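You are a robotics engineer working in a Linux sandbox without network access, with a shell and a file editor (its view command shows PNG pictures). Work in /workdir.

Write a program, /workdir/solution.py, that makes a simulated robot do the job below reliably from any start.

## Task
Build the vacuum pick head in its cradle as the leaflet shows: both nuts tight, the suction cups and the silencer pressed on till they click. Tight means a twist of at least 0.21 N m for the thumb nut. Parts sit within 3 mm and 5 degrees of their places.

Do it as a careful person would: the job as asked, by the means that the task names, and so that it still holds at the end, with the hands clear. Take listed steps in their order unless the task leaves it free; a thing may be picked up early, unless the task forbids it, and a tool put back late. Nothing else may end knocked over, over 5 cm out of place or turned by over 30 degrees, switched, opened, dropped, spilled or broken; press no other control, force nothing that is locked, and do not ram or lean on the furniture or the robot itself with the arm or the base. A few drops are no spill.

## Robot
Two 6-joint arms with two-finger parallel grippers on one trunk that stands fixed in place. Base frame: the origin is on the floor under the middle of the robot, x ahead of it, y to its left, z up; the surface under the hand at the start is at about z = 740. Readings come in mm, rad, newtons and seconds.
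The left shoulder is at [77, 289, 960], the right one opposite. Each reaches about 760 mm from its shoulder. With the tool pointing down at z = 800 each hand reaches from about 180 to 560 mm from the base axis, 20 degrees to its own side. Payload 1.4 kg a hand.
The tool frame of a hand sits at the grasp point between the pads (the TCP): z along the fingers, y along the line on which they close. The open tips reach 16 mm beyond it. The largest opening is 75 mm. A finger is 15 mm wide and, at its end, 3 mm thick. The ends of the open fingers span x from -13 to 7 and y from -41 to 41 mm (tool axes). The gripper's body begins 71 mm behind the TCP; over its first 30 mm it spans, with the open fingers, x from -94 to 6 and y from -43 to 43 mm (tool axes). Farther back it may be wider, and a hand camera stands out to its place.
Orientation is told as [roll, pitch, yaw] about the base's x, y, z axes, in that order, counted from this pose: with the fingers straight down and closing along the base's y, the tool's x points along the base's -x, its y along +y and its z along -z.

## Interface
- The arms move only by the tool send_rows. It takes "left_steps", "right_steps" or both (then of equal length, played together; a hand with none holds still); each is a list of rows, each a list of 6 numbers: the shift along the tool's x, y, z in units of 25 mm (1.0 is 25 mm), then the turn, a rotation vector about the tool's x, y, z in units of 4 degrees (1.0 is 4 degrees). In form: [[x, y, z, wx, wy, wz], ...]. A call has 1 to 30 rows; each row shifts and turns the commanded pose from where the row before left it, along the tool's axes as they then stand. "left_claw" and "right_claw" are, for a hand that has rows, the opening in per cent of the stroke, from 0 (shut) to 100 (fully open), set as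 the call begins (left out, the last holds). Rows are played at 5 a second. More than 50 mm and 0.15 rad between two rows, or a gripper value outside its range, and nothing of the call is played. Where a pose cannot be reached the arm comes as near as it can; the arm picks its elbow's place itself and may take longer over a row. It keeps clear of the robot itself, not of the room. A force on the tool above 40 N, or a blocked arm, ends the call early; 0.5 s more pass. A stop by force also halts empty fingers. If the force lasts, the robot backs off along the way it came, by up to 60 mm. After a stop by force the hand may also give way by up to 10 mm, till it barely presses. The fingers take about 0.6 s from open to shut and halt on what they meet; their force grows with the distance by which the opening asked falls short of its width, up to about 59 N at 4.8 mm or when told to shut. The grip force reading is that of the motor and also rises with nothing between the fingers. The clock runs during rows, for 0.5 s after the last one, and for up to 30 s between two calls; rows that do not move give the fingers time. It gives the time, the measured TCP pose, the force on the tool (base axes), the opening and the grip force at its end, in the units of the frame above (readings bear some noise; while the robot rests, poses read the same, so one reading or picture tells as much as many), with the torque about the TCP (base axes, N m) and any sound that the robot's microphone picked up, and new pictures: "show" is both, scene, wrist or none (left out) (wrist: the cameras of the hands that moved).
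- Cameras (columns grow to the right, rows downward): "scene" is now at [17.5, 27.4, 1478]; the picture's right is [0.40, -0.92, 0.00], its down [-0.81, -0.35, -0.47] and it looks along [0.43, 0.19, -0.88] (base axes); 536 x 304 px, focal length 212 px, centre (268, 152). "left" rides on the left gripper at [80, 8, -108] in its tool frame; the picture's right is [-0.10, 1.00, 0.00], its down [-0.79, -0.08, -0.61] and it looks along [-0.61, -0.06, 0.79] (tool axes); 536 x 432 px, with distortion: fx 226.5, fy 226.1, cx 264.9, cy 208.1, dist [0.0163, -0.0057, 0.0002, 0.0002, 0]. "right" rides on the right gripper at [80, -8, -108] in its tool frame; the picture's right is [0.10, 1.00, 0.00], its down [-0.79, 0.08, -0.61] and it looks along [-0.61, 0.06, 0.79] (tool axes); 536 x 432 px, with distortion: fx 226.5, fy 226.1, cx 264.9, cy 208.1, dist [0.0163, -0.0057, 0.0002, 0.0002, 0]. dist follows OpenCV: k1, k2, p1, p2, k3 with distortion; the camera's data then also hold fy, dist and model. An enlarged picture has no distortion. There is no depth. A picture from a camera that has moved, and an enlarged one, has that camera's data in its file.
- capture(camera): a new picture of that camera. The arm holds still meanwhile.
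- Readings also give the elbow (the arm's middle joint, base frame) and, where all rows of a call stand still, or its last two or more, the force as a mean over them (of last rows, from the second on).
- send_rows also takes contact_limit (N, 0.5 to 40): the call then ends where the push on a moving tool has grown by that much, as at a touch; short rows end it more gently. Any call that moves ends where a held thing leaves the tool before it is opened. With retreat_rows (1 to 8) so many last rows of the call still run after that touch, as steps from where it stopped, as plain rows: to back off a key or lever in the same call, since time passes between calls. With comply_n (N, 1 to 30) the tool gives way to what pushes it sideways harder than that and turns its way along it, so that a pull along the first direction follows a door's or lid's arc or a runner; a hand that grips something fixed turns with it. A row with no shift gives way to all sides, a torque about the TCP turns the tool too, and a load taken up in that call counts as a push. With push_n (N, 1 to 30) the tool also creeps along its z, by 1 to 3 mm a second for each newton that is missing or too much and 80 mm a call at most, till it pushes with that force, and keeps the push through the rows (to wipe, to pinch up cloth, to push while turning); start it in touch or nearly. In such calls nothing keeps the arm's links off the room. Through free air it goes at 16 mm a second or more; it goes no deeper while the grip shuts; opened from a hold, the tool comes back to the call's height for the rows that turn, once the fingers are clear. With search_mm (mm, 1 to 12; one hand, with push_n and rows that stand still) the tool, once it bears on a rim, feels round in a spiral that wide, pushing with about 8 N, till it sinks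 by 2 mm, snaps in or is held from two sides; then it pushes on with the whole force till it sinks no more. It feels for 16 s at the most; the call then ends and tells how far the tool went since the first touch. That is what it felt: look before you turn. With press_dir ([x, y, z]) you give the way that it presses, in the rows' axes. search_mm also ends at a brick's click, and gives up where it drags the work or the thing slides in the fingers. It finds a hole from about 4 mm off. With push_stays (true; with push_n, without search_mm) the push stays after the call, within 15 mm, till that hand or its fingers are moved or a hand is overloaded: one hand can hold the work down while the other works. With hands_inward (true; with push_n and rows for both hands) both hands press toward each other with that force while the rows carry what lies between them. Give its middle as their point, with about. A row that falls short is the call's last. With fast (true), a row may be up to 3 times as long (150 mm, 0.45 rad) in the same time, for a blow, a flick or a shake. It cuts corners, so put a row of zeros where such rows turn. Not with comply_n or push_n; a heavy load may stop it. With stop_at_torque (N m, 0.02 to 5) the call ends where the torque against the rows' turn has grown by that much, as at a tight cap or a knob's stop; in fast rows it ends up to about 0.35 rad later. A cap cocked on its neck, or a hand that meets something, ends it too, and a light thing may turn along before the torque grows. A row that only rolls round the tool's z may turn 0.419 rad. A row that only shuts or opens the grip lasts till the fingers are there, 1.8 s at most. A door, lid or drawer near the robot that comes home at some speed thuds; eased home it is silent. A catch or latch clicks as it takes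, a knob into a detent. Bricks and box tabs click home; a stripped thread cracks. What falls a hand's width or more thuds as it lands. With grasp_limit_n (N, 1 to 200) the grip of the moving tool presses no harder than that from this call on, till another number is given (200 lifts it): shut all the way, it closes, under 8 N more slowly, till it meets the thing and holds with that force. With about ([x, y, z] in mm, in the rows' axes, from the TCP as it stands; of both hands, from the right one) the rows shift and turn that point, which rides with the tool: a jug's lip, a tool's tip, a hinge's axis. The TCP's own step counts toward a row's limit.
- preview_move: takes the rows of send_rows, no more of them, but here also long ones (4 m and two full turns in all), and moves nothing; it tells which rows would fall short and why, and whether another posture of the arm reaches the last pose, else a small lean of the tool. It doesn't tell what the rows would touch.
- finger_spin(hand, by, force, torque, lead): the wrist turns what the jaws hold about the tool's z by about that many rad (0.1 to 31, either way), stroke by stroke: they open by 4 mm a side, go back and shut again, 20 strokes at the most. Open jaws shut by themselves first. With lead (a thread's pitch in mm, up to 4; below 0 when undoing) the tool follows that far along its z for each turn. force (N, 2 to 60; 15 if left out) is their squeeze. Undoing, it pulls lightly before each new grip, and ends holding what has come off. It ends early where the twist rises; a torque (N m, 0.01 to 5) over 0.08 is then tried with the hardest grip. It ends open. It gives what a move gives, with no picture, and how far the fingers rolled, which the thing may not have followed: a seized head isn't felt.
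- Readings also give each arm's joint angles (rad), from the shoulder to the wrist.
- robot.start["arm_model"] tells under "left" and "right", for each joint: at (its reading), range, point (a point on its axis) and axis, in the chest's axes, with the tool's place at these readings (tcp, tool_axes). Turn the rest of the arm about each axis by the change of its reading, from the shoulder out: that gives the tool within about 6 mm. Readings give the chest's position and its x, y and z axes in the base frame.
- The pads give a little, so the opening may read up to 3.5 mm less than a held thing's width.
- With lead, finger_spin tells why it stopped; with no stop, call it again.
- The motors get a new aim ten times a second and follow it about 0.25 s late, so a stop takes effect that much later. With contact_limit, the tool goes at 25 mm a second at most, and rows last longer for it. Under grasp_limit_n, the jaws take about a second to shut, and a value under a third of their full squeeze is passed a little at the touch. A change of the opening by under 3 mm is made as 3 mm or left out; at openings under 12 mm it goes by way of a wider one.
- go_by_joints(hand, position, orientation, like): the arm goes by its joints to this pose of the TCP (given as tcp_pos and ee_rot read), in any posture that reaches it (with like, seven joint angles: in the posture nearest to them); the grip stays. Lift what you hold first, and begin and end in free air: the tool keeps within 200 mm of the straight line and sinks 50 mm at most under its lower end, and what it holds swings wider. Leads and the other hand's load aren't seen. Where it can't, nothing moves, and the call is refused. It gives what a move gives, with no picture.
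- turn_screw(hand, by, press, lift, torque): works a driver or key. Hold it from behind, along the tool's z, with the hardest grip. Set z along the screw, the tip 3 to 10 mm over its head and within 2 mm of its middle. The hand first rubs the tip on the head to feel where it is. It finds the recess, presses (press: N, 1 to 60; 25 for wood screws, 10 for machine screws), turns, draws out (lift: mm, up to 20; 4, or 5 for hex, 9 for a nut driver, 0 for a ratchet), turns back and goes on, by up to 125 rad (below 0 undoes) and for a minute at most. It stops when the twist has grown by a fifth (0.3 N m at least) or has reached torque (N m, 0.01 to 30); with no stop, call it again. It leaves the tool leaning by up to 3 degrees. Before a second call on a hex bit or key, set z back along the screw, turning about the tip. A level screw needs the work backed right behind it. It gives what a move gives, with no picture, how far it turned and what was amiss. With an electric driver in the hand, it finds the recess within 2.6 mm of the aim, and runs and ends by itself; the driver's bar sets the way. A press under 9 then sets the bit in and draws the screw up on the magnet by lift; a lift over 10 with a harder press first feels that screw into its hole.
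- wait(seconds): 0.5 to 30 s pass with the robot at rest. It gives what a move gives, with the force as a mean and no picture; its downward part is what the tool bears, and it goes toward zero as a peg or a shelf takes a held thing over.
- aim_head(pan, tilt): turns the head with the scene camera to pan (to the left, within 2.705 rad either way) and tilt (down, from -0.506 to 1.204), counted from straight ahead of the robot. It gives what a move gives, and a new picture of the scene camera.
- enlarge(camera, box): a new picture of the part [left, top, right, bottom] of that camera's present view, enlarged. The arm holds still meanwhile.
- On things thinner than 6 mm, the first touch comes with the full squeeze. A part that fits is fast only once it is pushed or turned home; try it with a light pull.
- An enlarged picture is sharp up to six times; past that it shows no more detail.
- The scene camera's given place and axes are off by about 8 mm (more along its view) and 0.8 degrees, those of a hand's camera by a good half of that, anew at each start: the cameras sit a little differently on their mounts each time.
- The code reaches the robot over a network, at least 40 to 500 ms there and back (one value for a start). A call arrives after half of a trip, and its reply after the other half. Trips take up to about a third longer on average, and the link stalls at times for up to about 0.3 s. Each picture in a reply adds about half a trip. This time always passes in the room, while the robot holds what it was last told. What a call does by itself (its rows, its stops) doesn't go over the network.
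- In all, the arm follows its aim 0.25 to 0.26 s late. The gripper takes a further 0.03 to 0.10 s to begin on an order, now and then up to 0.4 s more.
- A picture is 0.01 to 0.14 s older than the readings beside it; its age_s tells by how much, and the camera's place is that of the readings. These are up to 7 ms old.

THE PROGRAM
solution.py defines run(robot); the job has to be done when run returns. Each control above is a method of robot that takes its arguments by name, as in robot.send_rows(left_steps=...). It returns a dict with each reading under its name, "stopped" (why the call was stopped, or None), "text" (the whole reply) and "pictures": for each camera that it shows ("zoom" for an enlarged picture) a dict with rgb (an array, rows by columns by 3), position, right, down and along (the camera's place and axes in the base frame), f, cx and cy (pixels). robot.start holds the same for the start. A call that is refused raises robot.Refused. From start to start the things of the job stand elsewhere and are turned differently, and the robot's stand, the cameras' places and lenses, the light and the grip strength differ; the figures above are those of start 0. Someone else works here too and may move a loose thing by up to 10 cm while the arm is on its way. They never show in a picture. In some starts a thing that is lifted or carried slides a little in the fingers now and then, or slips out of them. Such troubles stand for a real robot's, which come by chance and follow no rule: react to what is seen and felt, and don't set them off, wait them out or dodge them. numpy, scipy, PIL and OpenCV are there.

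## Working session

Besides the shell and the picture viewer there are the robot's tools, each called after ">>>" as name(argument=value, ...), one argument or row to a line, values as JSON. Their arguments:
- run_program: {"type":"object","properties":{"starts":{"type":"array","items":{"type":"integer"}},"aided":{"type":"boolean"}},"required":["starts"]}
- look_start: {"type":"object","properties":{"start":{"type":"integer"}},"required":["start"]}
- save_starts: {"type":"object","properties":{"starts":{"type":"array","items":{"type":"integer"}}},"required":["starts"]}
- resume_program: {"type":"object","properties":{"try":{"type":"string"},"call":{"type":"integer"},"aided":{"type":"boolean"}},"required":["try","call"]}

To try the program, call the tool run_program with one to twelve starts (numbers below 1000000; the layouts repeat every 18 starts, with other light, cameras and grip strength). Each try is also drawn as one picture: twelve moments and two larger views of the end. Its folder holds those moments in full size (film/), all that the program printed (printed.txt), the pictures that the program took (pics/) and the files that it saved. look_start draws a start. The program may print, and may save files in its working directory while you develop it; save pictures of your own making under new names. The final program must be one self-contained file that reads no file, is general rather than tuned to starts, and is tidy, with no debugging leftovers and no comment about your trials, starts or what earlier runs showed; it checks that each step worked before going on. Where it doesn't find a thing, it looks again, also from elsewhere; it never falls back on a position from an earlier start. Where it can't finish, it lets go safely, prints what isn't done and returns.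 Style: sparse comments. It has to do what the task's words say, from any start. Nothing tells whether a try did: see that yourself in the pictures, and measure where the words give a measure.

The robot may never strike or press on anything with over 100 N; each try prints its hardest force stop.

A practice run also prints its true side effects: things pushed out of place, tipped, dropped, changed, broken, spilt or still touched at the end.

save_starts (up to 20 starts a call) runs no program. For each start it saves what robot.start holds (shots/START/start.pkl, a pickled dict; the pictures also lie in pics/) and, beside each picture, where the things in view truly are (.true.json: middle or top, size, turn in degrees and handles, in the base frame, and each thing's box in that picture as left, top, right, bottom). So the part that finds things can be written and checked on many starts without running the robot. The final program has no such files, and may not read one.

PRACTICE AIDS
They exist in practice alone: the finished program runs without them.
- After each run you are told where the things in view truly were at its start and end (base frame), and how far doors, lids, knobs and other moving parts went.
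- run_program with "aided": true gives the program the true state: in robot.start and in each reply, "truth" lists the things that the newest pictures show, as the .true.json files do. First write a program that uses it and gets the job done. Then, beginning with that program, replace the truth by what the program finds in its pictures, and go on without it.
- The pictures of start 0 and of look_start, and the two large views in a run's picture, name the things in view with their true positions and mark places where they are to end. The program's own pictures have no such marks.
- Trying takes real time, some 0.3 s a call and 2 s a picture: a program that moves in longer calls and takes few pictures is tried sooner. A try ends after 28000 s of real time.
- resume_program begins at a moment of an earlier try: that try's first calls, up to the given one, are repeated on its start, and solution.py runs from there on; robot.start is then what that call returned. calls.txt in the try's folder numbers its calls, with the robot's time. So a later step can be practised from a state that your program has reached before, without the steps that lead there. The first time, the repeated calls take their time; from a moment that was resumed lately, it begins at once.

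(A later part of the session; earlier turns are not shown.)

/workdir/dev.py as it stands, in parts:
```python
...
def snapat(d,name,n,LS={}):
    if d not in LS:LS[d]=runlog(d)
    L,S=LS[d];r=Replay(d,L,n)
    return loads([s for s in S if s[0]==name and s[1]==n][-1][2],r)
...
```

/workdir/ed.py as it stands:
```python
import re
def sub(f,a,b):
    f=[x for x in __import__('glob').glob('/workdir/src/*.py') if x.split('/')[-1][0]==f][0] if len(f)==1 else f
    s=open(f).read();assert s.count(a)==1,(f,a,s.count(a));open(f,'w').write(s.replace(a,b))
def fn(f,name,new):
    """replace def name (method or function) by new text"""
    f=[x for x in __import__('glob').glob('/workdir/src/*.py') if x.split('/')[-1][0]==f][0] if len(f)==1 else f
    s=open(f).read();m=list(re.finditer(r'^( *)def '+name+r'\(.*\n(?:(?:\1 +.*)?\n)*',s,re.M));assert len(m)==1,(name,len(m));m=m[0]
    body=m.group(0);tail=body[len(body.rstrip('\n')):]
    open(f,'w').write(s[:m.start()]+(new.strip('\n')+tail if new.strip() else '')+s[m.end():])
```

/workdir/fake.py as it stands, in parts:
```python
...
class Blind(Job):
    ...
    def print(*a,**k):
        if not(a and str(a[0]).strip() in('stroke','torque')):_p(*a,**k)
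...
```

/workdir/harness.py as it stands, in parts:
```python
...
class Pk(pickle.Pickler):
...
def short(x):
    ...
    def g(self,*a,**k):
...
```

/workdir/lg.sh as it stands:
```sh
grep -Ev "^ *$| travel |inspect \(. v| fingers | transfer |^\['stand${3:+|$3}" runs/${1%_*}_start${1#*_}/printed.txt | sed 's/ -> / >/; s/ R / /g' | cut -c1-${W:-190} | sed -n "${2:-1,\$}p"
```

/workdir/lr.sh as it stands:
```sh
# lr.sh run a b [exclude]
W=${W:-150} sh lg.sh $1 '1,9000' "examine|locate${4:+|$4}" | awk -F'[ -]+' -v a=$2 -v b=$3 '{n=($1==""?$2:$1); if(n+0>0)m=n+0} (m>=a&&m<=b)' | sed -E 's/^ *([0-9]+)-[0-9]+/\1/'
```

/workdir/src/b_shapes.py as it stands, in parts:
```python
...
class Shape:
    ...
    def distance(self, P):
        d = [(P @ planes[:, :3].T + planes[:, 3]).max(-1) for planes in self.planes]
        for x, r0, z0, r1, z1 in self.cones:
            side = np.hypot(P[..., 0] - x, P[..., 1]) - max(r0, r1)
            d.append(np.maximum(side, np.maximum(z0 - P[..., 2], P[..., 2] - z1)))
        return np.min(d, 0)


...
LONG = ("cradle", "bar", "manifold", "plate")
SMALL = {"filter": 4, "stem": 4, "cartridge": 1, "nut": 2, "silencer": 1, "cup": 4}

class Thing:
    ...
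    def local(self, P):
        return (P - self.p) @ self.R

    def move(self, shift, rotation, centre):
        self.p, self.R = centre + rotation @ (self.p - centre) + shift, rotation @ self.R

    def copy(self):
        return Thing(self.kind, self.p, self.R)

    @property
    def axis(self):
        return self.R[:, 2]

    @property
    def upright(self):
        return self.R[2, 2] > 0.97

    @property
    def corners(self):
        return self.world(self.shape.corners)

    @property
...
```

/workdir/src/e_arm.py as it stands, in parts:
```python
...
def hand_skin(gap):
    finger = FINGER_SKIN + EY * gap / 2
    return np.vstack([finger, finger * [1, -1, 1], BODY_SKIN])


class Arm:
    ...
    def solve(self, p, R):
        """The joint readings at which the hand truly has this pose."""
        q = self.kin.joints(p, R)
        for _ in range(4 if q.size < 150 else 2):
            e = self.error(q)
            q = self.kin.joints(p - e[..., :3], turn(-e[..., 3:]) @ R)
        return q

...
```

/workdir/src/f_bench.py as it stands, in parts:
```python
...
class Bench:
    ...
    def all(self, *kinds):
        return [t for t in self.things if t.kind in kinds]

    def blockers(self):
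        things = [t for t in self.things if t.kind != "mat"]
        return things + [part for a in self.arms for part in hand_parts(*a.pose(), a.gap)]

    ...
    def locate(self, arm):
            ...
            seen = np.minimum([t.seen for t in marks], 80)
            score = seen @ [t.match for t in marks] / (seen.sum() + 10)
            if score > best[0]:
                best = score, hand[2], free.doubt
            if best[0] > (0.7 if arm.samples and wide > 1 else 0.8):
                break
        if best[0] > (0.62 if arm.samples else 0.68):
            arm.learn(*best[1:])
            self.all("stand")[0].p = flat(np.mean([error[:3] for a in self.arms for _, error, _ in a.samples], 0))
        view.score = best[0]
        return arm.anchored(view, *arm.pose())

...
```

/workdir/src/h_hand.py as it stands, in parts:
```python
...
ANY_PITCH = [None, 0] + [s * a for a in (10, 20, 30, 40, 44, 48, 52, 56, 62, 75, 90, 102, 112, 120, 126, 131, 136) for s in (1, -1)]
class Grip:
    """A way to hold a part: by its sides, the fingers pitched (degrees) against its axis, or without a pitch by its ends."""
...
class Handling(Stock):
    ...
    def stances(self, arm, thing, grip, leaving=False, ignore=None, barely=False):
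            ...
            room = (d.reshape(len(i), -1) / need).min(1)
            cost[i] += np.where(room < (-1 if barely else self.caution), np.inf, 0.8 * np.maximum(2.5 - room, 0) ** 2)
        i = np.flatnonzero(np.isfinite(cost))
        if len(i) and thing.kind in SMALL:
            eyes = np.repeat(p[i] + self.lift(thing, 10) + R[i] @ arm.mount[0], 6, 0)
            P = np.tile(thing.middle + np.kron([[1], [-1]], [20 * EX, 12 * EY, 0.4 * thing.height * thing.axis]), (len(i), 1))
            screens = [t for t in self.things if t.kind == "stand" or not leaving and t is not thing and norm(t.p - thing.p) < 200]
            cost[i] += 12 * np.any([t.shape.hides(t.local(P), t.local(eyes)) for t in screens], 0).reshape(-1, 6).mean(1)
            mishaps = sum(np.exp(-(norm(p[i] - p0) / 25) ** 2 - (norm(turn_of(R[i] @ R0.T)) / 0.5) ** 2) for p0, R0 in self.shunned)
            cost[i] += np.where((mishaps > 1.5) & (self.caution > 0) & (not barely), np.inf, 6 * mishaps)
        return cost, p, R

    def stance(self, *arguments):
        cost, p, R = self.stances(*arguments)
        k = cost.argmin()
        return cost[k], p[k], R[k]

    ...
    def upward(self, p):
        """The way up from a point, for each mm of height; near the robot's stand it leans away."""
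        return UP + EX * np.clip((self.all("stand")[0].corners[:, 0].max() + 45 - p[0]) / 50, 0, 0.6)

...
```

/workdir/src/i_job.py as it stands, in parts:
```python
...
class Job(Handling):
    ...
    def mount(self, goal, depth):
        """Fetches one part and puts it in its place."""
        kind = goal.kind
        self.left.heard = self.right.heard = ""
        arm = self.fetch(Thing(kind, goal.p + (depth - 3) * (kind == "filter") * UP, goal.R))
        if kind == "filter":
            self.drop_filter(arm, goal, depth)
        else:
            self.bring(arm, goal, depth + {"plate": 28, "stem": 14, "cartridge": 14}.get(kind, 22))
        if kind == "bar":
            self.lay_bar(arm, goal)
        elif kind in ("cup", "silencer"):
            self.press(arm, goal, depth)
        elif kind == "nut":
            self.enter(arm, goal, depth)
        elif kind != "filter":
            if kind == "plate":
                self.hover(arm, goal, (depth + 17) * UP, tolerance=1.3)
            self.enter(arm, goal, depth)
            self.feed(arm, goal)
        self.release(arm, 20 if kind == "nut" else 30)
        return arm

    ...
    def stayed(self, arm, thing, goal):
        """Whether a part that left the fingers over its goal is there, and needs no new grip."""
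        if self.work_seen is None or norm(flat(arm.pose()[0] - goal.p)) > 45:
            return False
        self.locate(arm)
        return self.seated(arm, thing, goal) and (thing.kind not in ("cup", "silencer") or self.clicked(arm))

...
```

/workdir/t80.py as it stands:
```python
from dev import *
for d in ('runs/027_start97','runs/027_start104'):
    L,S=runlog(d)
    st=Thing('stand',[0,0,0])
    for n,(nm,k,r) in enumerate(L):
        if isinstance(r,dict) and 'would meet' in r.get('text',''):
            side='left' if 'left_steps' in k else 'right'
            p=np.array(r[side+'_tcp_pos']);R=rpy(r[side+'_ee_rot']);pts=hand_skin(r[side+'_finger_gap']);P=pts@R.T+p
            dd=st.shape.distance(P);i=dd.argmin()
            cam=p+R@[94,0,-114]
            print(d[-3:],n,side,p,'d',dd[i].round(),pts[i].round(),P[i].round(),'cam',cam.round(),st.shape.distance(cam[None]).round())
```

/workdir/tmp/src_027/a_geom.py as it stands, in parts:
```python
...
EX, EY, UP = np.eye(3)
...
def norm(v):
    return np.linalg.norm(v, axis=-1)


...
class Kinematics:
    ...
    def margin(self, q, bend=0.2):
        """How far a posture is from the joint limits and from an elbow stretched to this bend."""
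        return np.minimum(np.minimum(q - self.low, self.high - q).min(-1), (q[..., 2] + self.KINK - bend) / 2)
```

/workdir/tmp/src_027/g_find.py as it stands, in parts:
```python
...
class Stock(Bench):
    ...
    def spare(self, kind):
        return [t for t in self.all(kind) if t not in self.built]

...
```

```bash
cd /workdir && export OMP_NUM_THREADS=1 && sed -i 's/for n,(nm,k,r) in enumerate(L):/for n,(nm,k,r) in list(enumerate(L))[1:]:/' t80.py && python t80.py; cat harness.py | head -70; cat fake.py
```

```text
t97 463 left [201.3 245.9 879.5] d -14.0 [ 116.  -26. -118.] [ 89. 296. 994.] cam [123. 304. 991.] [18.]
t97 468 left [203.2 244.  889.4] d -14.0 [ 116.  -26. -118.] [  89.  291. 1002.] cam [122. 300. 999.] [16.]
t97 855 left [279.7 236.8 861.6] d 38.0 [ 116.  -26. -118.] [128. 262. 929.] cam [157. 279. 932.] [60.]
t97 856 left [279.7 236.8 861.5] d 38.0 [ 116.  -26. -118.] [128. 262. 928.] cam [157. 279. 932.] [60.]
t97 857 left [279.7 236.8 861.5] d 38.0 [ 116.  -26. -118.] [128. 262. 928.] cam [157. 279. 932.] [60.]
t97 858 left [279.5 236.5 861.5] d 38.0 [ 116.  -26. -118.] [128. 262. 929.] cam [157. 279. 932.] [60.]
104 487 left [ 180.1 -121.4  835.9] d 7.0 [  6. -25.  16.] [ 170. -146.  823.] cam [ 105. -107.  962.] [105.]
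104 511 left [ 179.3 -124.9  821.2] d 8.0 [ 6. 25. 16.] [ 171. -101.  804.] cam [ 104. -116.  948.] [91.]
104 540 left [ 180.5 -122.   823.9] d 6.0 [  6. -25.  16.] [ 169. -147.  811.] cam [ 105. -104.  950.] [93.]
104 569 left [ 179.1 -125.7  824.4] d 7.0 [  6. -25.  16.] [ 170. -151.  812.] cam [ 103. -114.  951.] [94.]
104 598 left [ 179.  -123.1  823. ] d 7.0 [  6. -25.  16.] [ 170. -148.  810.] cam [ 104. -111.  949.] [92.]
104 627 left [ 178.1 -124.1  822.1] d 6.0 [  6. -25.  16.] [ 169. -149.  809.] cam [ 103. -112.  949.] [92.]
104 656 left [ 180.1 -125.6  822.4] d 6.0 [  6. -25.  16.] [ 169. -150.  809.] cam [ 106. -108.  949.] [92.]
104 658 left [ 179.6 -126.5  825.7] d 5.0 [  6. -30.  16.] [ 168. -157.  813.] cam [ 105. -109.  952.] [95.]


import pickle,time,traceback,sys,io,base64,zlib
np.set_printoptions(suppress=True,linewidth=200,precision=2)
class Logged:
    def __init__(s,r):s.r=r;s.start=r.start;s.Refused=r.Refused;s.log=[None]
    def __getattr__(s,name):
        def call(**k):
            try:r=getattr(s.r,name)(**k)
            except s.Refused as e:s.log.append((name,k,str(e)));raise
            d=dict(r);d['pictures']={c:{a:b for a,b in p.items() if a!='rgb'} for c,p in (r.get('pictures') or {}).items()}
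            s.log.append((name,k,d));return r
        return call
class Pk(pickle.Pickler):
    def persistent_id(s,o):
        if isinstance(o,Logged):return 'robot'
        if type(o).__name__=='function' and '<' in o.__qualname__:return 'Cnp'
        if isinstance(o,np.ndarray) and o.size>100000:return 'Cnp'
        if isinstance(o,Shape):return 'S'+[k for k,v in SHAPES.items() if v is o][0]
        if isinstance(o,type) and globals().get(o.__name__) is o and o.__name__ not in('Rotation','ConvexHull'):return 'C'+o.__name__
def dumps(o):
    f=io.BytesIO();Pk(f).dump(o);return f.getvalue()
def loads(b,robot):
    u=pickle.Unpickler(io.BytesIO(b));u.persistent_load=lambda k:robot if k=='robot' else SHAPES[k[1:]] if k[0]=='S' else globals()[k[1:]]
    return u.load()
SNAPS=[];DEPTH=[0];ROBOT=[None];T0=time.time()
def short(x):
    if isinstance(x,(float,np.floating)):return f'{x:.2f}'
    if isinstance(x,(tuple,list)):return '('+' '.join(map(short,x[:6]))+')'
    if isinstance(x,Thing):return f'{x.kind}{x.p.round(1).tolist()}'.replace(' ','')+(f'/{np.degrees(np.arccos(min(1,x.axis[2]))):.1f}' if x.axis[2]<.9999 else '')
    if isinstance(x,Arm):return x.side[0].upper()
    if isinstance(x,View):return f'v{getattr(x,"score",0):.2f}'
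    if isinstance(x,Grip):return f'g{x.pitch}'
    if isinstance(x,np.ndarray):return str(x.round(1).tolist()).replace(' ','') if x.size<7 else 'R'
    return '' if x is None or isinstance(x,dict) else str(x)[:40]
def trace(cls,name,snap=False,extra=None):
    f=getattr(cls,name)
    def g(self,*a,**k):
        n=len(ROBOT[0].log);t=time.process_time()
        if snap and not any(isinstance(x,View) for x in a):SNAPS.append((name,n,dumps((self,a,k))))
        DEPTH[0]+=1;r='!'
        try:r=f(self,*a,**k);return r
        except Exception as e:r='!'+str(e);raise
        finally:
            DEPTH[0]-=1;t=time.process_time()-t
            try:x=extra(self,*a) if extra else ''
            except Exception:x='?'
            print(' '*DEPTH[0]+f'{n}-{len(ROBOT[0].log)-1}',name,short(a) if name not in('sight','work','reach','locate','inspect','examine','scan','check','seated','enter','feed','press','bring','fetch','register') else '','->',r if isinstance(r,str) else short(r),x,f'{t:.0f}s' if t>2 else '',flush=True)
    setattr(cls,name,g)
def text(k=-1):
    return ROBOT[0].log[k][2]['text']
def extra_text():
    return ' | '.join(l for l in text().split('\n') if not l.startswith(('right','left','chest','head','truth','t:','stops so')))[:400]
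def harness(robot,f):
    ROBOT[0]=r=Logged(robot)
    try:f(r)
    except Exception:traceback.print_exc(file=sys.stdout)
    pickle.dump((r.log,SNAPS),open('log.pkl','wb'));print('real',round(time.time()-T0),'cpu',round(time.process_time()));print(' '*3000)
def traces():
    for n in('locate','look','pick','bring','enter','feed','press','lay_bar','tighten','check','seated','put_down','next_move','fetch','attempt','search','scan','stayed','put_back','recover','survey','travel'):trace(Job,n,n!='survey',(lambda s,a,t:f'{t.match:.2f}') if n=='look' else (lambda s,*a:f't={now()}') if n in('attempt','survey') else None)
    trace(Job,'register',True,lambda s,g:short([s.work_seen[0].local(t.p)[:2] for t in s.work_seen[1:3]])+short([t.match for t in s.work_seen]))
    trace(Job,'examine',True,lambda s,*a:short(s.things[-3:]))
    trace(Job,'inspect',True,lambda s,a:f'{a.held.match:.2f} grip {short(a.grip[0])} {short(a.grip[1][:2,2]*57.3)}')
    trace(Job,'sight',True,lambda s,a,g,*_:f'off {short(g.local(a.held.p))} tilt {short(a.held.axis@g.R[:,:2]*57.3)} grip {short(a.grip[0])} {short(a.grip[1][:2,2]*57.3)}')
    trace(Job,'work',False,lambda s,a,g,*_:f'off {short(g.local(a.held.p))} F {short(a.force)} '+extra_text())
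    trace(Arm,'reach',False,lambda s,p,R,*a:short(s.pose()[0]-p))
    trace(Arm,'fingers',False,lambda s,*a:s.gap)
def now():return [l[2]['t'] for l in ROBOT[0].log[1:] if isinstance(l[2],dict) and 't' in l[2]][-1]
from dev import *
import __main__
def layout(s):
    B=[Thing(*x) for x in pickle.load(open(f'tmp/fix{s}.pkl','rb'))];T=truth(s)
    off=flat([b for b in B if b.kind=='cradle'][0].p-np.array([t['centre'] for t in T if t['name']=='build cradle'][0]))
    lea=[b for b in B if b.kind=='leaflet'][0]
    for k in('View','Thing','Shape'):setattr(__main__,k,globals()[k])
    M=pickle.load(open(f'tmp/map{s+18}.pkl','rb'))[2];o2=flat([b for b in B if b.kind=='cradle'][0].p-[b for b in M if b.kind=='cradle'][0].p)
    for t in T:
        k=NAMES[t['name']]
        if k in LONG:continue
        c=np.array(t['centre'])+off
        if t['tilt']<5:B.append(Thing(k,np.r_[c[:2],t['foot_top_z'][0]]));continue
        m=[x for x in M if x.kind==k and norm(x.middle+o2-c)<15 and x.axis[2]<.9]
        d=unit(flat(m[0].axis)) if m else lea.R[:,1] if t['tilt']<85 else about(UP,(t['yaw']+90)*DEG)@EX
        B.append(posed(k,c,d*np.sin(t['tilt']*DEG)+UP*np.cos(t['tilt']*DEG)))
    B+=[Thing(x.kind,x.p+o2,x.R) for x in M if x.kind in('nut','silencer')]
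    B+=[Thing(x.kind,x.p+o2,x.R) for x in M if x.kind=='cup' and all(norm(b.p-x.p-o2)>15 for b in B if b.kind=='cup')]
    return B
Arm.LAG=np.full(6,1e-6)
class Fake:
    class Refused(Exception):pass
    def __init__(s,n):
        s.start=pickle.load(open(f'shots/{n}/start.pkl','rb'));s.r=dict(s.start);s.t=0;s.job=None;s.n=0
        s.pose={a:(np.array(s.r[a+'_tcp_pos']),rpy(s.r[a+'_ee_rot'])) for a in('left','right')}
    def go_by_joints(s,**k):return dict(s.r)
    def send_rows(s,**k):
        for a in('left','right'):
            if a+'_steps' not in k:continue
            p,R=s.pose[a];rows=np.array(k[a+'_steps']);assert 0<len(rows)<=30;f=3 if k.get('fast') else 1
            if not np.isfinite(rows).all() or norm(rows[:,:3]).max()*25>50*f or norm(rows[:,3:]).max()*4*DEG>.15*f:print('   REFUSED',norm(rows[:,:3]).max()*25,norm(rows[:,3:]).max()*4*DEG,[x.name for x in traceback.extract_stack()][-6:-1]);raise s.Refused('long')
            for r in rows:p,R=p+R@r[:3]*25,R@turn(r[3:]*4*DEG)
            s.pose[a]=p,R;arm=getattr(s.job,a);q=arm.kin.joints(p,R);p,R=arm.kin.pose(q-arm.strain(q,arm.load*UP)[0])
            s.r[a+'_tcp_pos']=p;s.r[a+'_ee_rot']=Rotation.from_matrix(R@DOWNWARD).as_euler('xyz')
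            if a+'_claw' in k:s.r[a+'_finger_gap']=k[a+'_claw']*.75 or s.width
            s.n+=bool(k.get('fast'));s.r[a+'_moment']=[0,0,.6*(s.n%12==11 or s.n%12==0)]
        s.t+=.2*len(rows)+.9;s.r.update(t=s.t,heard="");return dict(s.r)
class Blind(Job):
    def tick(s,n=1):s.robot.r.t+=n*1.5
    def locate(s,a):a.samples=[1];s.tick()
    def look(s,a,t):s.tick();return True
    def inspect(s,a):s.tick()
    def register(s,g):pass
    def sight(s,a,g,f=0,rigid=0):s.tick();return 1
    def check(s,a,t,g,r=0):s.tick();return 0
    def seated(s,a,t,g):t.p,t.R=g.p,g.R;return True
    def clicked(s,a):return False
    def enter(s,a,g,d):s.work(a,g,(s.rolled_in if g.kind=="plate" else s.straight_in)(a,g,ZERO,d))
    def lay_bar(s,a,g):s.hover(a,g,ZERO)
    def press(s,a,g,d):s.enter(a,g,d);s.feed(a,g)
    def pick(s,a,t,g):
        s.robot.r.width=g.width;OUT.append(f'{a.side[0].upper()}{g.pitch}({s.stance(a,t,g)[0]:.0f})'+'*'*(s.caution<.5));Job.pick(s,a,t,g)
    def put_down(s,a,pl):OUT.append(f'>{pl.p[:2].round().astype(int).tolist()}{"" if pl.upright else "ly"}({s.stance(a,pl,a.way,True)[0]:.0f})'.replace(' ',''));Job.put_down(s,a,pl)
    def sweep(s,a,n,g):r=Job.sweep(s,a,n,g);OUT.append(f'sw{len(r[0])}');return r
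    def search(s,k,n=None):OUT.append('new');s.things.append(Thing(k,s.free_spots(s.arms)[0]))
OUT=[]
def play(n):
    f=Fake(n);ROBOT[0]=r=Logged(f);f.job=b=Blind(r);b.things=layout(n);b.built=b.all('cradle');cr=b.built[0];b.together([b.parked(a) for a in b.arms]);t0=time.process_time();OUT.clear()
    for kind,places,z,rim,_ in STEPS:
        OUT.append('| '+kind[:3])
        for x in places:
            g=Thing(kind,cr.world([x,0,z]),cr.R)
            try:a=b.mount(g,rim-z);b.finish(a,b.last,g)
            except Failed as e:
                OUT.append(f'!!{e} {short(b.last)}');t=b.last;t.p,t.R=g.p,g.R;b.built.append(t)
                for a in b.arms:a.held=None;a.load=0
                b.together([b.parked(a) for a in b.arms])
    print(n,{k:b.missing(k) for k in SMALL if b.missing(k)} or '',' '.join(OUT),f'sim {f.t:.0f} cpu {time.process_time()-t0:.0f}',flush=True);return b
if __name__=='__main__':
    _p=print
    def print(*a,**k):
        if not(a and str(a[0]).strip() in('stroke','torque')):_p(*a,**k)
    for n in sys.argv[1:]:play(int(n))
```

```bash
cd /workdir && export OMP_NUM_THREADS=1 && python - <<'EOF'
from ed import *
sub('h','''            mishaps = sum(''','''            if leaving and thing.kind in PRESSED:   # a press swings the commanded pose, which has to clear the robot too
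                cost[i] += 0.06 * np.maximum(110 - self.stand.shape.distance(self.stand.local(p[i] + R[i] @ arm.mount[0])), 0)
            mishaps = sum(''')
sub('h','''self.all("stand")[0].corners''','''self.stand.corners''')
sub('f','''self.all("stand")[0].p = ''','''self.stand.p = ''')
sub('f','''    def blockers(self):''','''    @property
    def stand(self):
        return self.all("stand")[0]

    def blockers(self):''')
sub('b','''SMALL = {''','''PRESSED = ("silencer", "cup")
SMALL = {''')
sub('i','''elif kind in ("cup", "silencer"):''','''elif kind in PRESSED:''')
sub('i','''not in ("cup", "silencer") or''','''not in PRESSED or''')
EOF
cat > t82.py <<'EOF'
from dev import *
d='runs/027_start97'
j,a,k=snapat(d,'fetch',316);th=j.spare('cartridge')[0];print(short(th),th.axis,th.middle,[short(t) for t in j.things if norm(t.p-th.p)<200])
for c in (0.5,0.1,-0.4,-0.8,-1.5,-3):
    j.caution=c
    print(c,[(arm.side[0],p,round(j.stance(arm,th,Grip('cartridge',p))[0],1)) for arm in j.arms for p in ANY_PITCH if j.stance(arm,th,Grip('cartridge',p))[0]<np.inf])
arm=j.right;T=list(j.things)
for pitch in ANY_PITCH:
    j.things=T;g=Grip('cartridge',pitch);c,p,R=j.stance(arm,th,g)
    if c==np.inf:continue
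    pts=hand_skin(g.gap);P=pts@R.T+p;P[pts[:,2]>6,2]+=3.5;need=np.clip(0.06 * norm((pts - g.depth * UP)[:, ::2]), 1.2, 8)
    for t in T:
        j.things=[t];dd=j.distance(P,[th]);k=(dd/need).argmin()
        if dd[k]/need[k]<0.5:print(pitch,short(t),dd[k].round(1),pts[k].round(),P[k].round(),arm.kin.margin(arm.solve(p,R)).round(2))
EOF
python t82.py; sh lr.sh 027_97 316 345 | cut -c1-150 | head -50
```

```text
cartridge[528.9,-138.5,745.2]/89.7 [1.    0.007 0.005] [ 552.422 -138.309  745.281] ['rack[468.5,-29.1,746.0]', 'basket[536.3,-288.5,740.0]', 'silencer[413.9,-137.4,746.0]', 'cartridge[528.9,-138.5,745.2]/89.7']
0.5 []
0.1 []
-0.4 []
-0.8 []
-1.5 [('r', 102, np.float64(11.8)), ('r', 112, np.float64(11.7)), ('r', 120, np.float64(14.4))]
-3 [('l', 120, np.float64(21.2)), ('l', 126, np.float64(20.2)), ('l', 131, np.float64(20.7)), ('l', 136, np.float64(21.3)), ('r', None, np.float64(20.8)), ('r', 102, np.float64(11.8)), ('r', 112, np.float64(11.7)), ('r', 120, np.float64(14.4)), ('r', 126, np.float64(18.7)), ('r', 131, np.float64(20.6)), ('r', 136, np.float64(21.2))]
None mat[353.1,253.6,740.0] -2.7 [  6. -33.  16.] [ 519. -134.  743.] 0.18
None basket[536.3,-288.5,740.0] -7.2 [-42. -34. -24.] [ 519. -170.  790.] 0.18
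102 stand[5.0,7.6,-0.0] -1.1 [ 6. 17. 16.] [ 535. -124.  739.] 0.19
102 plate[349.2,610.7,755.0] -1.1 [ 6. 17. 16.] [ 535. -124.  739.] 0.19
102 cradle[326.0,238.6,746.0] -1.1 [ 6. 17. 16.] [ 535. -124.  739.] 0.19
102 manifold[326.0,238.6,784.0] -1.1 [ 6. 17. 16.] [ 535. -124.  739.] 0.19
102 bar[326.0,238.6,762.0] -1.1 [ 6. 17. 16.] [ 535. -124.  739.] 0.19
102 rack[468.5,-29.1,746.0] -1.1 [ 6. 17. 16.] [ 535. -124.  739.] 0.19
102 mat[353.1,253.6,740.0] -1.1 [ 6. 17. 16.] [ 535. -124.  739.] 0.19
102 leaflet[548.9,259.5,740.0] -1.1 [ 6. 17. 16.] [ 535. -124.  739.] 0.19
102 basket[536.3,-288.5,740.0] -1.1 [ 6. 17. 16.] [ 535. -124.  739.] 0.19
102 nut[238.5,-49.5,746.0] -1.1 [ 6. 17. 16.] [ 535. -124.  739.] 0.19
102 nut[330.2,34.2,746.0] -1.1 [ 6. 17. 16.] [ 535. -124.  739.] 0.19
102 filter[250.3,245.5,786.5] -1.1 [ 6. 17. 16.] [ 535. -124.  739.] 0.19
102 filter[401.7,231.6,786.5] -1.1 [ 6. 17. 16.] [ 535. -124.  739.] 0.19
102 filter[288.1,242.0,786.5] -1.1 [ 6. 17. 16.] [ 535. -124.  739.] 0.19
102 cup[230.3,76.9,746.0] -1.1 [ 6. 17. 16.] [ 535. -124.  739.] 0.19
102 cup[325.4,-107.8,746.0] -1.1 [ 6. 17. 16.] [ 535. -124.  739.] 0.19
102 silencer[413.9,-137.4,746.0] -1.1 [ 6. 17. 16.] [ 535. -124.  739.] 0.19
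102 cup[294.2,-61.9,746.0] -1.1 [ 6. 17. 16.] [ 535. -124.  739.] 0.19
102 filter[363.8,235.1,786.5] -1.1 [ 6. 17. 16.] [ 535. -124.  739.] 0.19
102 cup[226.6,-143.3,746.0] -1.1 [ 6. 17. 16.] [ 535. -124.  739.] 0.19
102 stem[250.3,245.5,796.5] -1.1 [ 6. 17. 16.] [ 535. -124.  739.] 0.19
102 stem[288.1,242.0,796.5] -1.1 [ 6. 17. 16.] [ 535. -124.  739.] 0.19
102 stem[363.8,235.1,796.5] -1.1 [ 6. 17. 16.] [ 535. -124.  739.] 0.19
102 stem[401.7,231.6,796.5] -1.1 [ 6. 17. 16.] [ 535. -124.  739.] 0.19
102 cartridge[528.9,-138.5,745.2]/89.7 -1.1 [ 6. 17. 16.] [ 535. -124.  739.] 0.19
112 stand[5.0,7.6,-0.0] -1.1 [ 6. 17. 16.] [ 536. -124.  739.] 0.4
112 plate[349.2,610.7,755.0] -1.1 [ 6. 17. 16.] [ 536. -124.  739.] 0.4
112 cradle[326.0,238.6,746.0] -1.1 [ 6. 17. 16.] [ 536. -124.  739.] 0.4
112 manifold[326.0,238.6,784.0] -1.1 [ 6. 17. 16.] [ 536. -124.  739.] 0.4
112 bar[326.0,238.6,762.0] -1.1 [ 6. 17. 16.] [ 536. -124.  739.] 0.4
112 rack[468.5,-29.1,746.0] -1.1 [ 6. 17. 16.] [ 536. -124.  739.] 0.4
112 mat[353.1,253.6,740.0] -1.1 [ 6. 17. 16.] [ 536. -124.  739.] 0.4
112 leaflet[548.9,259.5,740.0] -1.1 [ 6. 17. 16.] [ 536. -124.  739.] 0.4
112 basket[536.3,-288.5,740.0] -2.9 [  7. -38. -35.] [ 515. -165.  795.] 0.4
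112 nut[238.5,-49.5,746.0] -1.1 [ 6. 17. 16.] [ 536. -124.  739.] 0.4
112 nut[330.2,34.2,746.0] -1.1 [ 6. 17. 16.] [ 536. -124.  739.] 0.4
112 filter[250.3,245.5,786.5] -1.1 [ 6. 17. 16.] [ 536. -124.  739.] 0.4
112 filter[401.7,231.6,786.5] -1.1 [ 6. 17. 16.] [ 536. -124.  739.] 0.4
112 filter[288.1,242.0,786.5] -1.1 [ 6. 17. 16.] [ 536. -124.  739.] 0.4
112 cup[230.3,76.9,746.0] -1.1 [ 6. 17. 16.] [ 536. -124.  739.] 0.4
112 cup[325.4,-107.8,746.0] -1.1 [ 6. 17. 16.] [ 536. -124.  739.] 0.4
112 silencer[413.9,-137.4,746.0] -1.1 [ 6. 17. 16.] [ 536. -124.  739.] 0.4
112 cup[294.2,-61.9,746.0] -1.1 [ 6. 17. 16.] [ 536. -124.  739.] 0.4
112 filter[363.8,235.1,786.5] -1.1 [ 6. 17. 16.] [ 536. -124.  739.] 0.4
112 cup[226.6,-143.3,746.0] -1.1 [ 6. 17. 16.] [ 536. -124.  739.] 0.4
112 stem[250.3,245.5,796.5] -1.1 [ 6. 17. 16.] [ 536. -124.  739.] 0.4
112 stem[288.1,242.0,796.5] -1.1 [ 6. 17. 16.] [ 536. -124.  739.] 0.4
112 stem[363.8,235.1,796.5] -1.1 [ 6. 17. 16.] [ 536. -124.  739.] 0.4
112 stem[401.7,231.6,796.5] -1.1 [ 6. 17. 16.] [ 536. -124.  739.] 0.4
112 cartridge[528.9,-138.5,745.2]/89.7 -1.1 [ 6. 17. 16.] [ 536. -124.  739.] 0.4
120 stand[5.0,7.6,-0.0] -1.2 [ 6. 17. 16.] [ 536. -124.  739.] 0.52
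120 plate[349.2,610.7,755.0] -1.2 [ 6. 17. 16.] [ 536. -124.  739.] 0.52
120 cradle[326.0,238.6,746.0] -1.2 [ 6. 17. 16.] [ 536. -124.  739.] 0.52
120 manifold[326.0,238.6,784.0] -1.2 [ 6. 17. 16.] [ 536. -124.  739.] 0.52
120 bar[326.0,238.6,762.0] -1.2 [ 6. 17. 16.] [ 536. -124.  739.] 0.52
120 rack[468.5,-29.1,746.0] -1.2 [ 6. 17. 16.] [ 536. -124.  739.] 0.52
120 mat[353.1,253.6,740.0] -1.2 [ 6. 17. 16.] [ 536. -124.  739.] 0.52
120 leaflet[548.9,259.5,740.0] -1.2 [ 6. 17. 16.] [ 536. -124.  739.] 0.52
120 basket[536.3,-288.5,740.0] -3.9 [  7. -38. -35.] [ 510. -166.  791.] 0.52
120 nut[238.5,-49.5,746.0] -1.2 [ 6. 17. 16.] [ 536. -124.  739.] 0.52
120 nut[330.2,34.2,746.0] -1.2 [ 6. 17. 16.] [ 536. -124.  739.] 0.52
120 filter[250.3,245.5,786.5] -1.2 [ 6. 17. 16.] [ 536. -124.  739.] 0.52
120 filter[401.7,231.6,786.5] -1.2 [ 6. 17. 16.] [ 536. -124.  739.] 0.52
120 filter[288.1,242.0,786.5] -1.2 [ 6. 17. 16.] [ 536. -124.  739.] 0.52
120 cup[230.3,76.9,746.0] -1.2 [ 6. 17. 16.] [ 536. -124.  739.] 0.52
120 cup[325.4,-107.8,746.0] -1.2 [ 6. 17. 16.] [ 536. -124.  739.] 0.52
120 silencer[413.9,-137.4,746.0] -1.2 [ 6. 17. 16.] [ 536. -124.  739.] 0.52
120 cup[294.2,-61.9,746.0] -1.2 [ 6. 17. 16.] [ 536. -124.  739.] 0.52
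120 filter[363.8,235.1,786.5] -1.2 [ 6. 17. 16.] [ 536. -124.  739.] 0.52
120 cup[226.6,-143.3,746.0] -1.2 [ 6. 17. 16.] [ 536. -124.  739.] 0.52
120 stem[250.3,245.5,796.5] -1.2 [ 6. 17. 16.] [ 536. -124.  739.] 0.52
120 stem[288.1,242.0,796.5] -1.2 [ 6. 17. 16.] [ 536. -124.  739.] 0.52
120 stem[363.8,235.1,796.5] -1.2 [ 6. 17. 16.] [ 536. -124.  739.] 0.52
120 stem[401.7,231.6,796.5] -1.2 [ 6. 17. 16.] [ 536. -124.  739.] 0.52
120 cartridge[528.9,-138.5,745.2]/89.7 -1.2 [ 6. 17. 16.] [ 536. -124.  739.] 0.52
126 stand[5.0,7.6,-0.0] -1.2 [ 6. 17. 16.] [ 537. -124.  739.] 0.6
126 plate[349.2,610.7,755.0] -1.2 [ 6. 17. 16.] [ 537. -124.  739.] 0.6
126 cradle[326.0,238.6,746.0] -1.2 [ 6. 17. 16.] [ 537. -124.  739.] 0.6
126 manifold[326.0,238.6,784.0] -1.2 [ 6. 17. 16.] [ 537. -124.  739.] 0.6
126 bar[326.0,238.6,762.0] -1.2 [ 6. 17. 16.] [ 537. -124.  739.] 0.6
126 rack[468.5,-29.1,746.0] -1.2 [ 6. 17. 16.] [ 537. -124.  739.] 0.6
126 mat[353.1,253.6,740.0] -1.2 [ 6. 17. 16.] [ 537. -124.  739.] 0.6
126 leaflet[548.9,259.5,740.0] -1.2 [ 6. 17. 16.] [ 537. -124.  739.] 0.6
126 basket[536.3,-288.5,740.0] -6.0 [  7. -40. -37.] [ 504. -168.  791.] 0.6
126 nut[238.5,-49.5,746.0] -1.2 [ 6. 17. 16.] [ 537. -124.  739.] 0.6
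126 nut[330.2,34.2,746.0] -1.2 [ 6. 17. 16.] [ 537. -124.  739.] 0.6
126 filter[250.3,245.5,786.5] -1.2 [ 6. 17. 16.] [ 537. -124.  739.] 0.6
126 filter[401.7,231.6,786.5] -1.2 [ 6. 17. 16.] [ 537. -124.  739.] 0.6
126 filter[288.1,242.0,786.5] -1.2 [ 6. 17. 16.] [ 537. -124.  739.] 0.6
126 cup[230.3,76.9,746.0] -1.2 [ 6. 17. 16.] [ 537. -124.  739.] 0.6
126 cup[325.4,-107.8,746.0] -1.2 [ 6. 17. 16.] [ 537. -124.  739.] 0.6
126 silencer[413.9,-137.4,746.0] -1.2 [ 6. 17. 16.] [ 537. -124.  739.] 0.6
126 cup[294.2,-61.9,746.0] -1.2 [ 6. 17. 16.] [ 537. -124.  739.] 0.6
126 filter[363.8,235.1,786.5] -1.2 [ 6. 17. 16.] [ 537. -124.  739.] 0.6
126 cup[226.6,-143.3,746.0] -1.2 [ 6. 17. 16.] [ 537. -124.  739.] 0.6
126 stem[250.3,245.5,796.5] -1.2 [ 6. 17. 16.] [ 537. -124.  739.] 0.6
126 stem[288.1,242.0,796.5] -1.2 [ 6. 17. 16.] [ 537. -124.  739.] 0.6
126 stem[363.8,235.1,796.5] -1.2 [ 6. 17. 16.] [ 537. -124.  739.] 0.6
126 stem[401.7,231.6,796.5] -1.2 [ 6. 17. 16.] [ 537. -124.  739.] 0.6
126 cartridge[528.9,-138.5,745.2]/89.7 -1.2 [ 6. 17. 16.] [ 537. -124.  739.] 0.6
131 stand[5.0,7.6,-0.0] -2.5 [ 6. 17. 16.] [ 537. -125.  738.] 0.63
131 plate[349.2,610.7,755.0] -2.5 [ 6. 17. 16.] [ 537. -125.  738.] 0.63
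131 cradle[326.0,238.6,746.0] -2.5 [ 6. 17. 16.] [ 537. -125.  738.] 0.63
131 manifold[326.0,238.6,784.0] -2.5 [ 6. 17. 16.] [ 537. -125.  738.] 0.63
131 bar[326.0,238.6,762.0] -2.5 [ 6. 17. 16.] [ 537. -125.  738.] 0.63
131 rack[468.5,-29.1,746.0] -2.5 [ 6. 17. 16.] [ 537. -125.  738.] 0.63
131 mat[353.1,253.6,740.0] -2.5 [ 6. 17. 16.] [ 537. -125.  738.] 0.63
131 leaflet[548.9,259.5,740.0] -2.5 [ 6. 17. 16.] [ 537. -125.  738.] 0.63
131 basket[536.3,-288.5,740.0] -2.5 [ 6. 17. 16.] [ 537. -125.  738.] 0.63
131 nut[238.5,-49.5,746.0] -2.5 [ 6. 17. 16.] [ 537. -125.  738.] 0.63
131 nut[330.2,34.2,746.0] -2.5 [ 6. 17. 16.] [ 537. -125.  738.] 0.63
131 filter[250.3,245.5,786.5] -2.5 [ 6. 17. 16.] [ 537. -125.  738.] 0.63
131 filter[401.7,231.6,786.5] -2.5 [ 6. 17. 16.] [ 537. -125.  738.] 0.63
131 filter[288.1,242.0,786.5] -2.5 [ 6. 17. 16.] [ 537. -125.  738.] 0.63
131 cup[230.3,76.9,746.0] -2.5 [ 6. 17. 16.] [ 537. -125.  738.] 0.63
131 cup[325.4,-107.8,746.0] -2.5 [ 6. 17. 16.] [ 537. -125.  738.] 0.63
131 silencer[413.9,-137.4,746.0] -2.5 [ 6. 17. 16.] [ 537. -125.  738.] 0.63
131 cup[294.2,-61.9,746.0] -2.5 [ 6. 17. 16.] [ 537. -125.  738.] 0.63
131 filter[363.8,235.1,786.5] -2.5 [ 6. 17. 16.] [ 537. -125.  738.] 0.63
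131 cup[226.6,-143.3,746.0] -2.5 [ 6. 17. 16.] [ 537. -125.  738.] 0.63
131 stem[250.3,245.5,796.5] -2.5 [ 6. 17. 16.] [ 537. -125.  738.] 0.63
131 stem[288.1,242.0,796.5] -2.5 [ 6. 17. 16.] [ 537. -125.  738.] 0.63
131 stem[363.8,235.1,796.5] -2.5 [ 6. 17. 16.] [ 537. -125.  738.] 0.63
131 stem[401.7,231.6,796.5] -2.5 [ 6. 17. 16.] [ 537. -125.  738.] 0.63
131 cartridge[528.9,-138.5,745.2]/89.7 -2.5 [ 6. 17. 16.] [ 537. -125.  738.] 0.63
136 stand[5.0,7.6,-0.0] -2.5 [ 6. 17. 16.] [ 537. -125.  737.] 0.69
136 plate[349.2,610.7,755.0] -2.5 [ 6. 17. 16.] [ 537. -125.  737.] 0.69
136 cradle[326.0,238.6,746.0] -2.5 [ 6. 17. 16.] [ 537. -125.  737.] 0.69
136 manifold[326.0,238.6,784.0] -2.5 [ 6. 17. 16.] [ 537. -125.  737.] 0.69
136 bar[326.0,238.6,762.0] -2.5 [ 6. 17. 16.] [ 537. -125.  737.] 0.69
136 rack[468.5,-29.1,746.0] -2.5 [ 6. 17. 16.] [ 537. -125.  737.] 0.69
136 mat[353.1,253.6,740.0] -2.5 [ 6. 17. 16.] [ 537. -125.  737.] 0.69
136 leaflet[548.9,259.5,740.0] -2.5 [ 6. 17. 16.] [ 537. -125.  737.] 0.69
136 basket[536.3,-288.5,740.0] -2.5 [ 6. 17. 16.] [ 537. -125.  737.] 0.69
136 nut[238.5,-49.5,746.0] -2.5 [ 6. 17. 16.] [ 537. -125.  737.] 0.69
136 nut[330.2,34.2,746.0] -2.5 [ 6. 17. 16.] [ 537. -125.  737.] 0.69
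136 filter[250.3,245.5,786.5] -2.5 [ 6. 17. 16.] [ 537. -125.  737.] 0.69
136 filter[401.7,231.6,786.5] -2.5 [ 6. 17. 16.] [ 537. -125.  737.] 0.69
136 filter[288.1,242.0,786.5] -2.5 [ 6. 17. 16.] [ 537. -125.  737.] 0.69
136 cup[230.3,76.9,746.0] -2.5 [ 6. 17. 16.] [ 537. -125.  737.] 0.69
136 cup[325.4,-107.8,746.0] -2.5 [ 6. 17. 16.] [ 537. -125.  737.] 0.69
136 silencer[413.9,-137.4,746.0] -2.5 [ 6. 17. 16.] [ 537. -125.  737.] 0.69
136 cup[294.2,-61.9,746.0] -2.5 [ 6. 17. 16.] [ 537. -125.  737.] 0.69
136 filter[363.8,235.1,786.5] -2.5 [ 6. 17. 16.] [ 537. -125.  737.] 0.69
136 cup[226.6,-143.3,746.0] -2.5 [ 6. 17. 16.] [ 537. -125.  737.] 0.69
136 stem[250.3,245.5,796.5] -2.5 [ 6. 17. 16.] [ 537. -125.  737.] 0.69
136 stem[288.1,242.0,796.5] -2.5 [ 6. 17. 16.] [ 537. -125.  737.] 0.69
136 stem[363.8,235.1,796.5] -2.5 [ 6. 17. 16.] [ 537. -125.  737.] 0.69
136 stem[401.7,231.6,796.5] -2.5 [ 6. 17. 16.] [ 537. -125.  737.] 0.69
136 cartridge[528.9,-138.5,745.2]/89.7 -2.5 [ 6. 17. 16.] [ 537. -125.  737.] 0.69
316 next_move (cartridge[528.9,-138.5,745.2]/89.7 cartridge[326.0,238.6,786.5]) >(inf   )  43s
316 next_move (cartridge[528.9,-138.5,745.2]/89.7 cartridge[326.0,238.6,786.5]) >(inf   )  44s
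316 next_move (cartridge[528.9,-138.5,745.2]/89.7 cartridge[326.0,238.6,786.5]) >(inf   )  48s
316 fetch  >!the cartridge cannot be taken from where it is  136s
the cartridge cannot be taken from where it is
319 stayed (L cartridge[528.9,-138.5,745.2]/89.7 cartridge[326.0,238.6,786.5]) >False  
329 scan  >()  
319 search (cartridge [528.9,-138.5,745.2]) >  6s
316 recover (cartridge[326.0,238.6,786.5]) >  6s
332 next_move (cartridge[528.6,-139.6,745.8]/90.2 cartridge[326.0,238.6,786.5]) >(inf   )  42s
332 next_move (cartridge[528.6,-139.6,745.8]/90.2 cartridge[326.0,238.6,786.5]) >(inf   )  42s
332 next_move (cartridge[528.6,-139.6,745.8]/90.2 cartridge[326.0,238.6,786.5]) >(10.19 g102 cartridge[377.6,-95.8,754.8]/90.0)  47s
334 look (R cartridge[527.7,-140.0,746.9]/90.2) >True 0.94 
335 reach  > [1.2,1.0,0.7] 
336 reach  > [0.5,0.3,3.2] 
343 inspect  > 0.97 grip [12.5,0.0,9.7] [-56.0,-0.1] 
332 pick (R cartridge[523.8,-141.7,772.4]/91.3 g102) >  
344 put_down (R cartridge[377.6,-95.8,754.8]/90.0) >  10s
332 fetch  >L  162s
316 attempt (cartridge (0 0 40.50) 21.50) > t=705.6 308s
```

```bash
cd /workdir && export OMP_NUM_THREADS=1 && grep -n "def ground" -A12 src/d_find.py; grep -n "def loose" -A12 src/*.py
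```

```text
125:def ground(P, others, margin=1.5, kinds=("mat",)):
126-    """The height of the surface under these points."""
127-    z = np.full(np.shape(P)[:-1], TABLE)
128-    for t in others:
129-        if t.kind in kinds:
130-            top = t.p[2] + t.shape.solids[0][:, 2].max()
131-            over = (np.abs(t.local(P)) < t.shape.solids[0].max(0) + margin)[..., :2].all(-1)
132-            z = np.where(over & ((P[..., 2] > top) | (t.kind == "mat")), np.maximum(z, top), z)
133-    return z
134-
135-
136-def settle(view, thing, others):
137-    """Slides a small thing along the line of sight till it rests on something."""
src/d_find.py:162:def loose(thing, shift=5.0, rise=None):
src/d_find.py-163-    standing = abs(thing.axis[2]) > 0.995
src/d_find.py-164-    tilt = FIXED if standing else 0.15
src/d_find.py-165-    return Freedom([thing], thing.middle, [shift, shift, rise or (FIXED if standing else 1.5), tilt, tilt, tilt])
src/d_find.py-166-
src/d_find.py-167-
src/d_find.py-168-def quality(view, thing, blockers, mask):
src/d_find.py-169-    q = fit_of(view, thing, blockers) * min(1, share_in_view(view, thing, blockers) + 0.35)
src/d_find.py-170-    if mask is None or q == 0:
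src/d_find.py-171-        return q
src/d_find.py-172-    if thing.kind not in HUES:
src/d_find.py-173-        return q * min(1, 0.2 + 1.3 * colour_share(view, mask, thing, blockers))
src/d_find.py-174-    uv = view.project(thing.corners)
```

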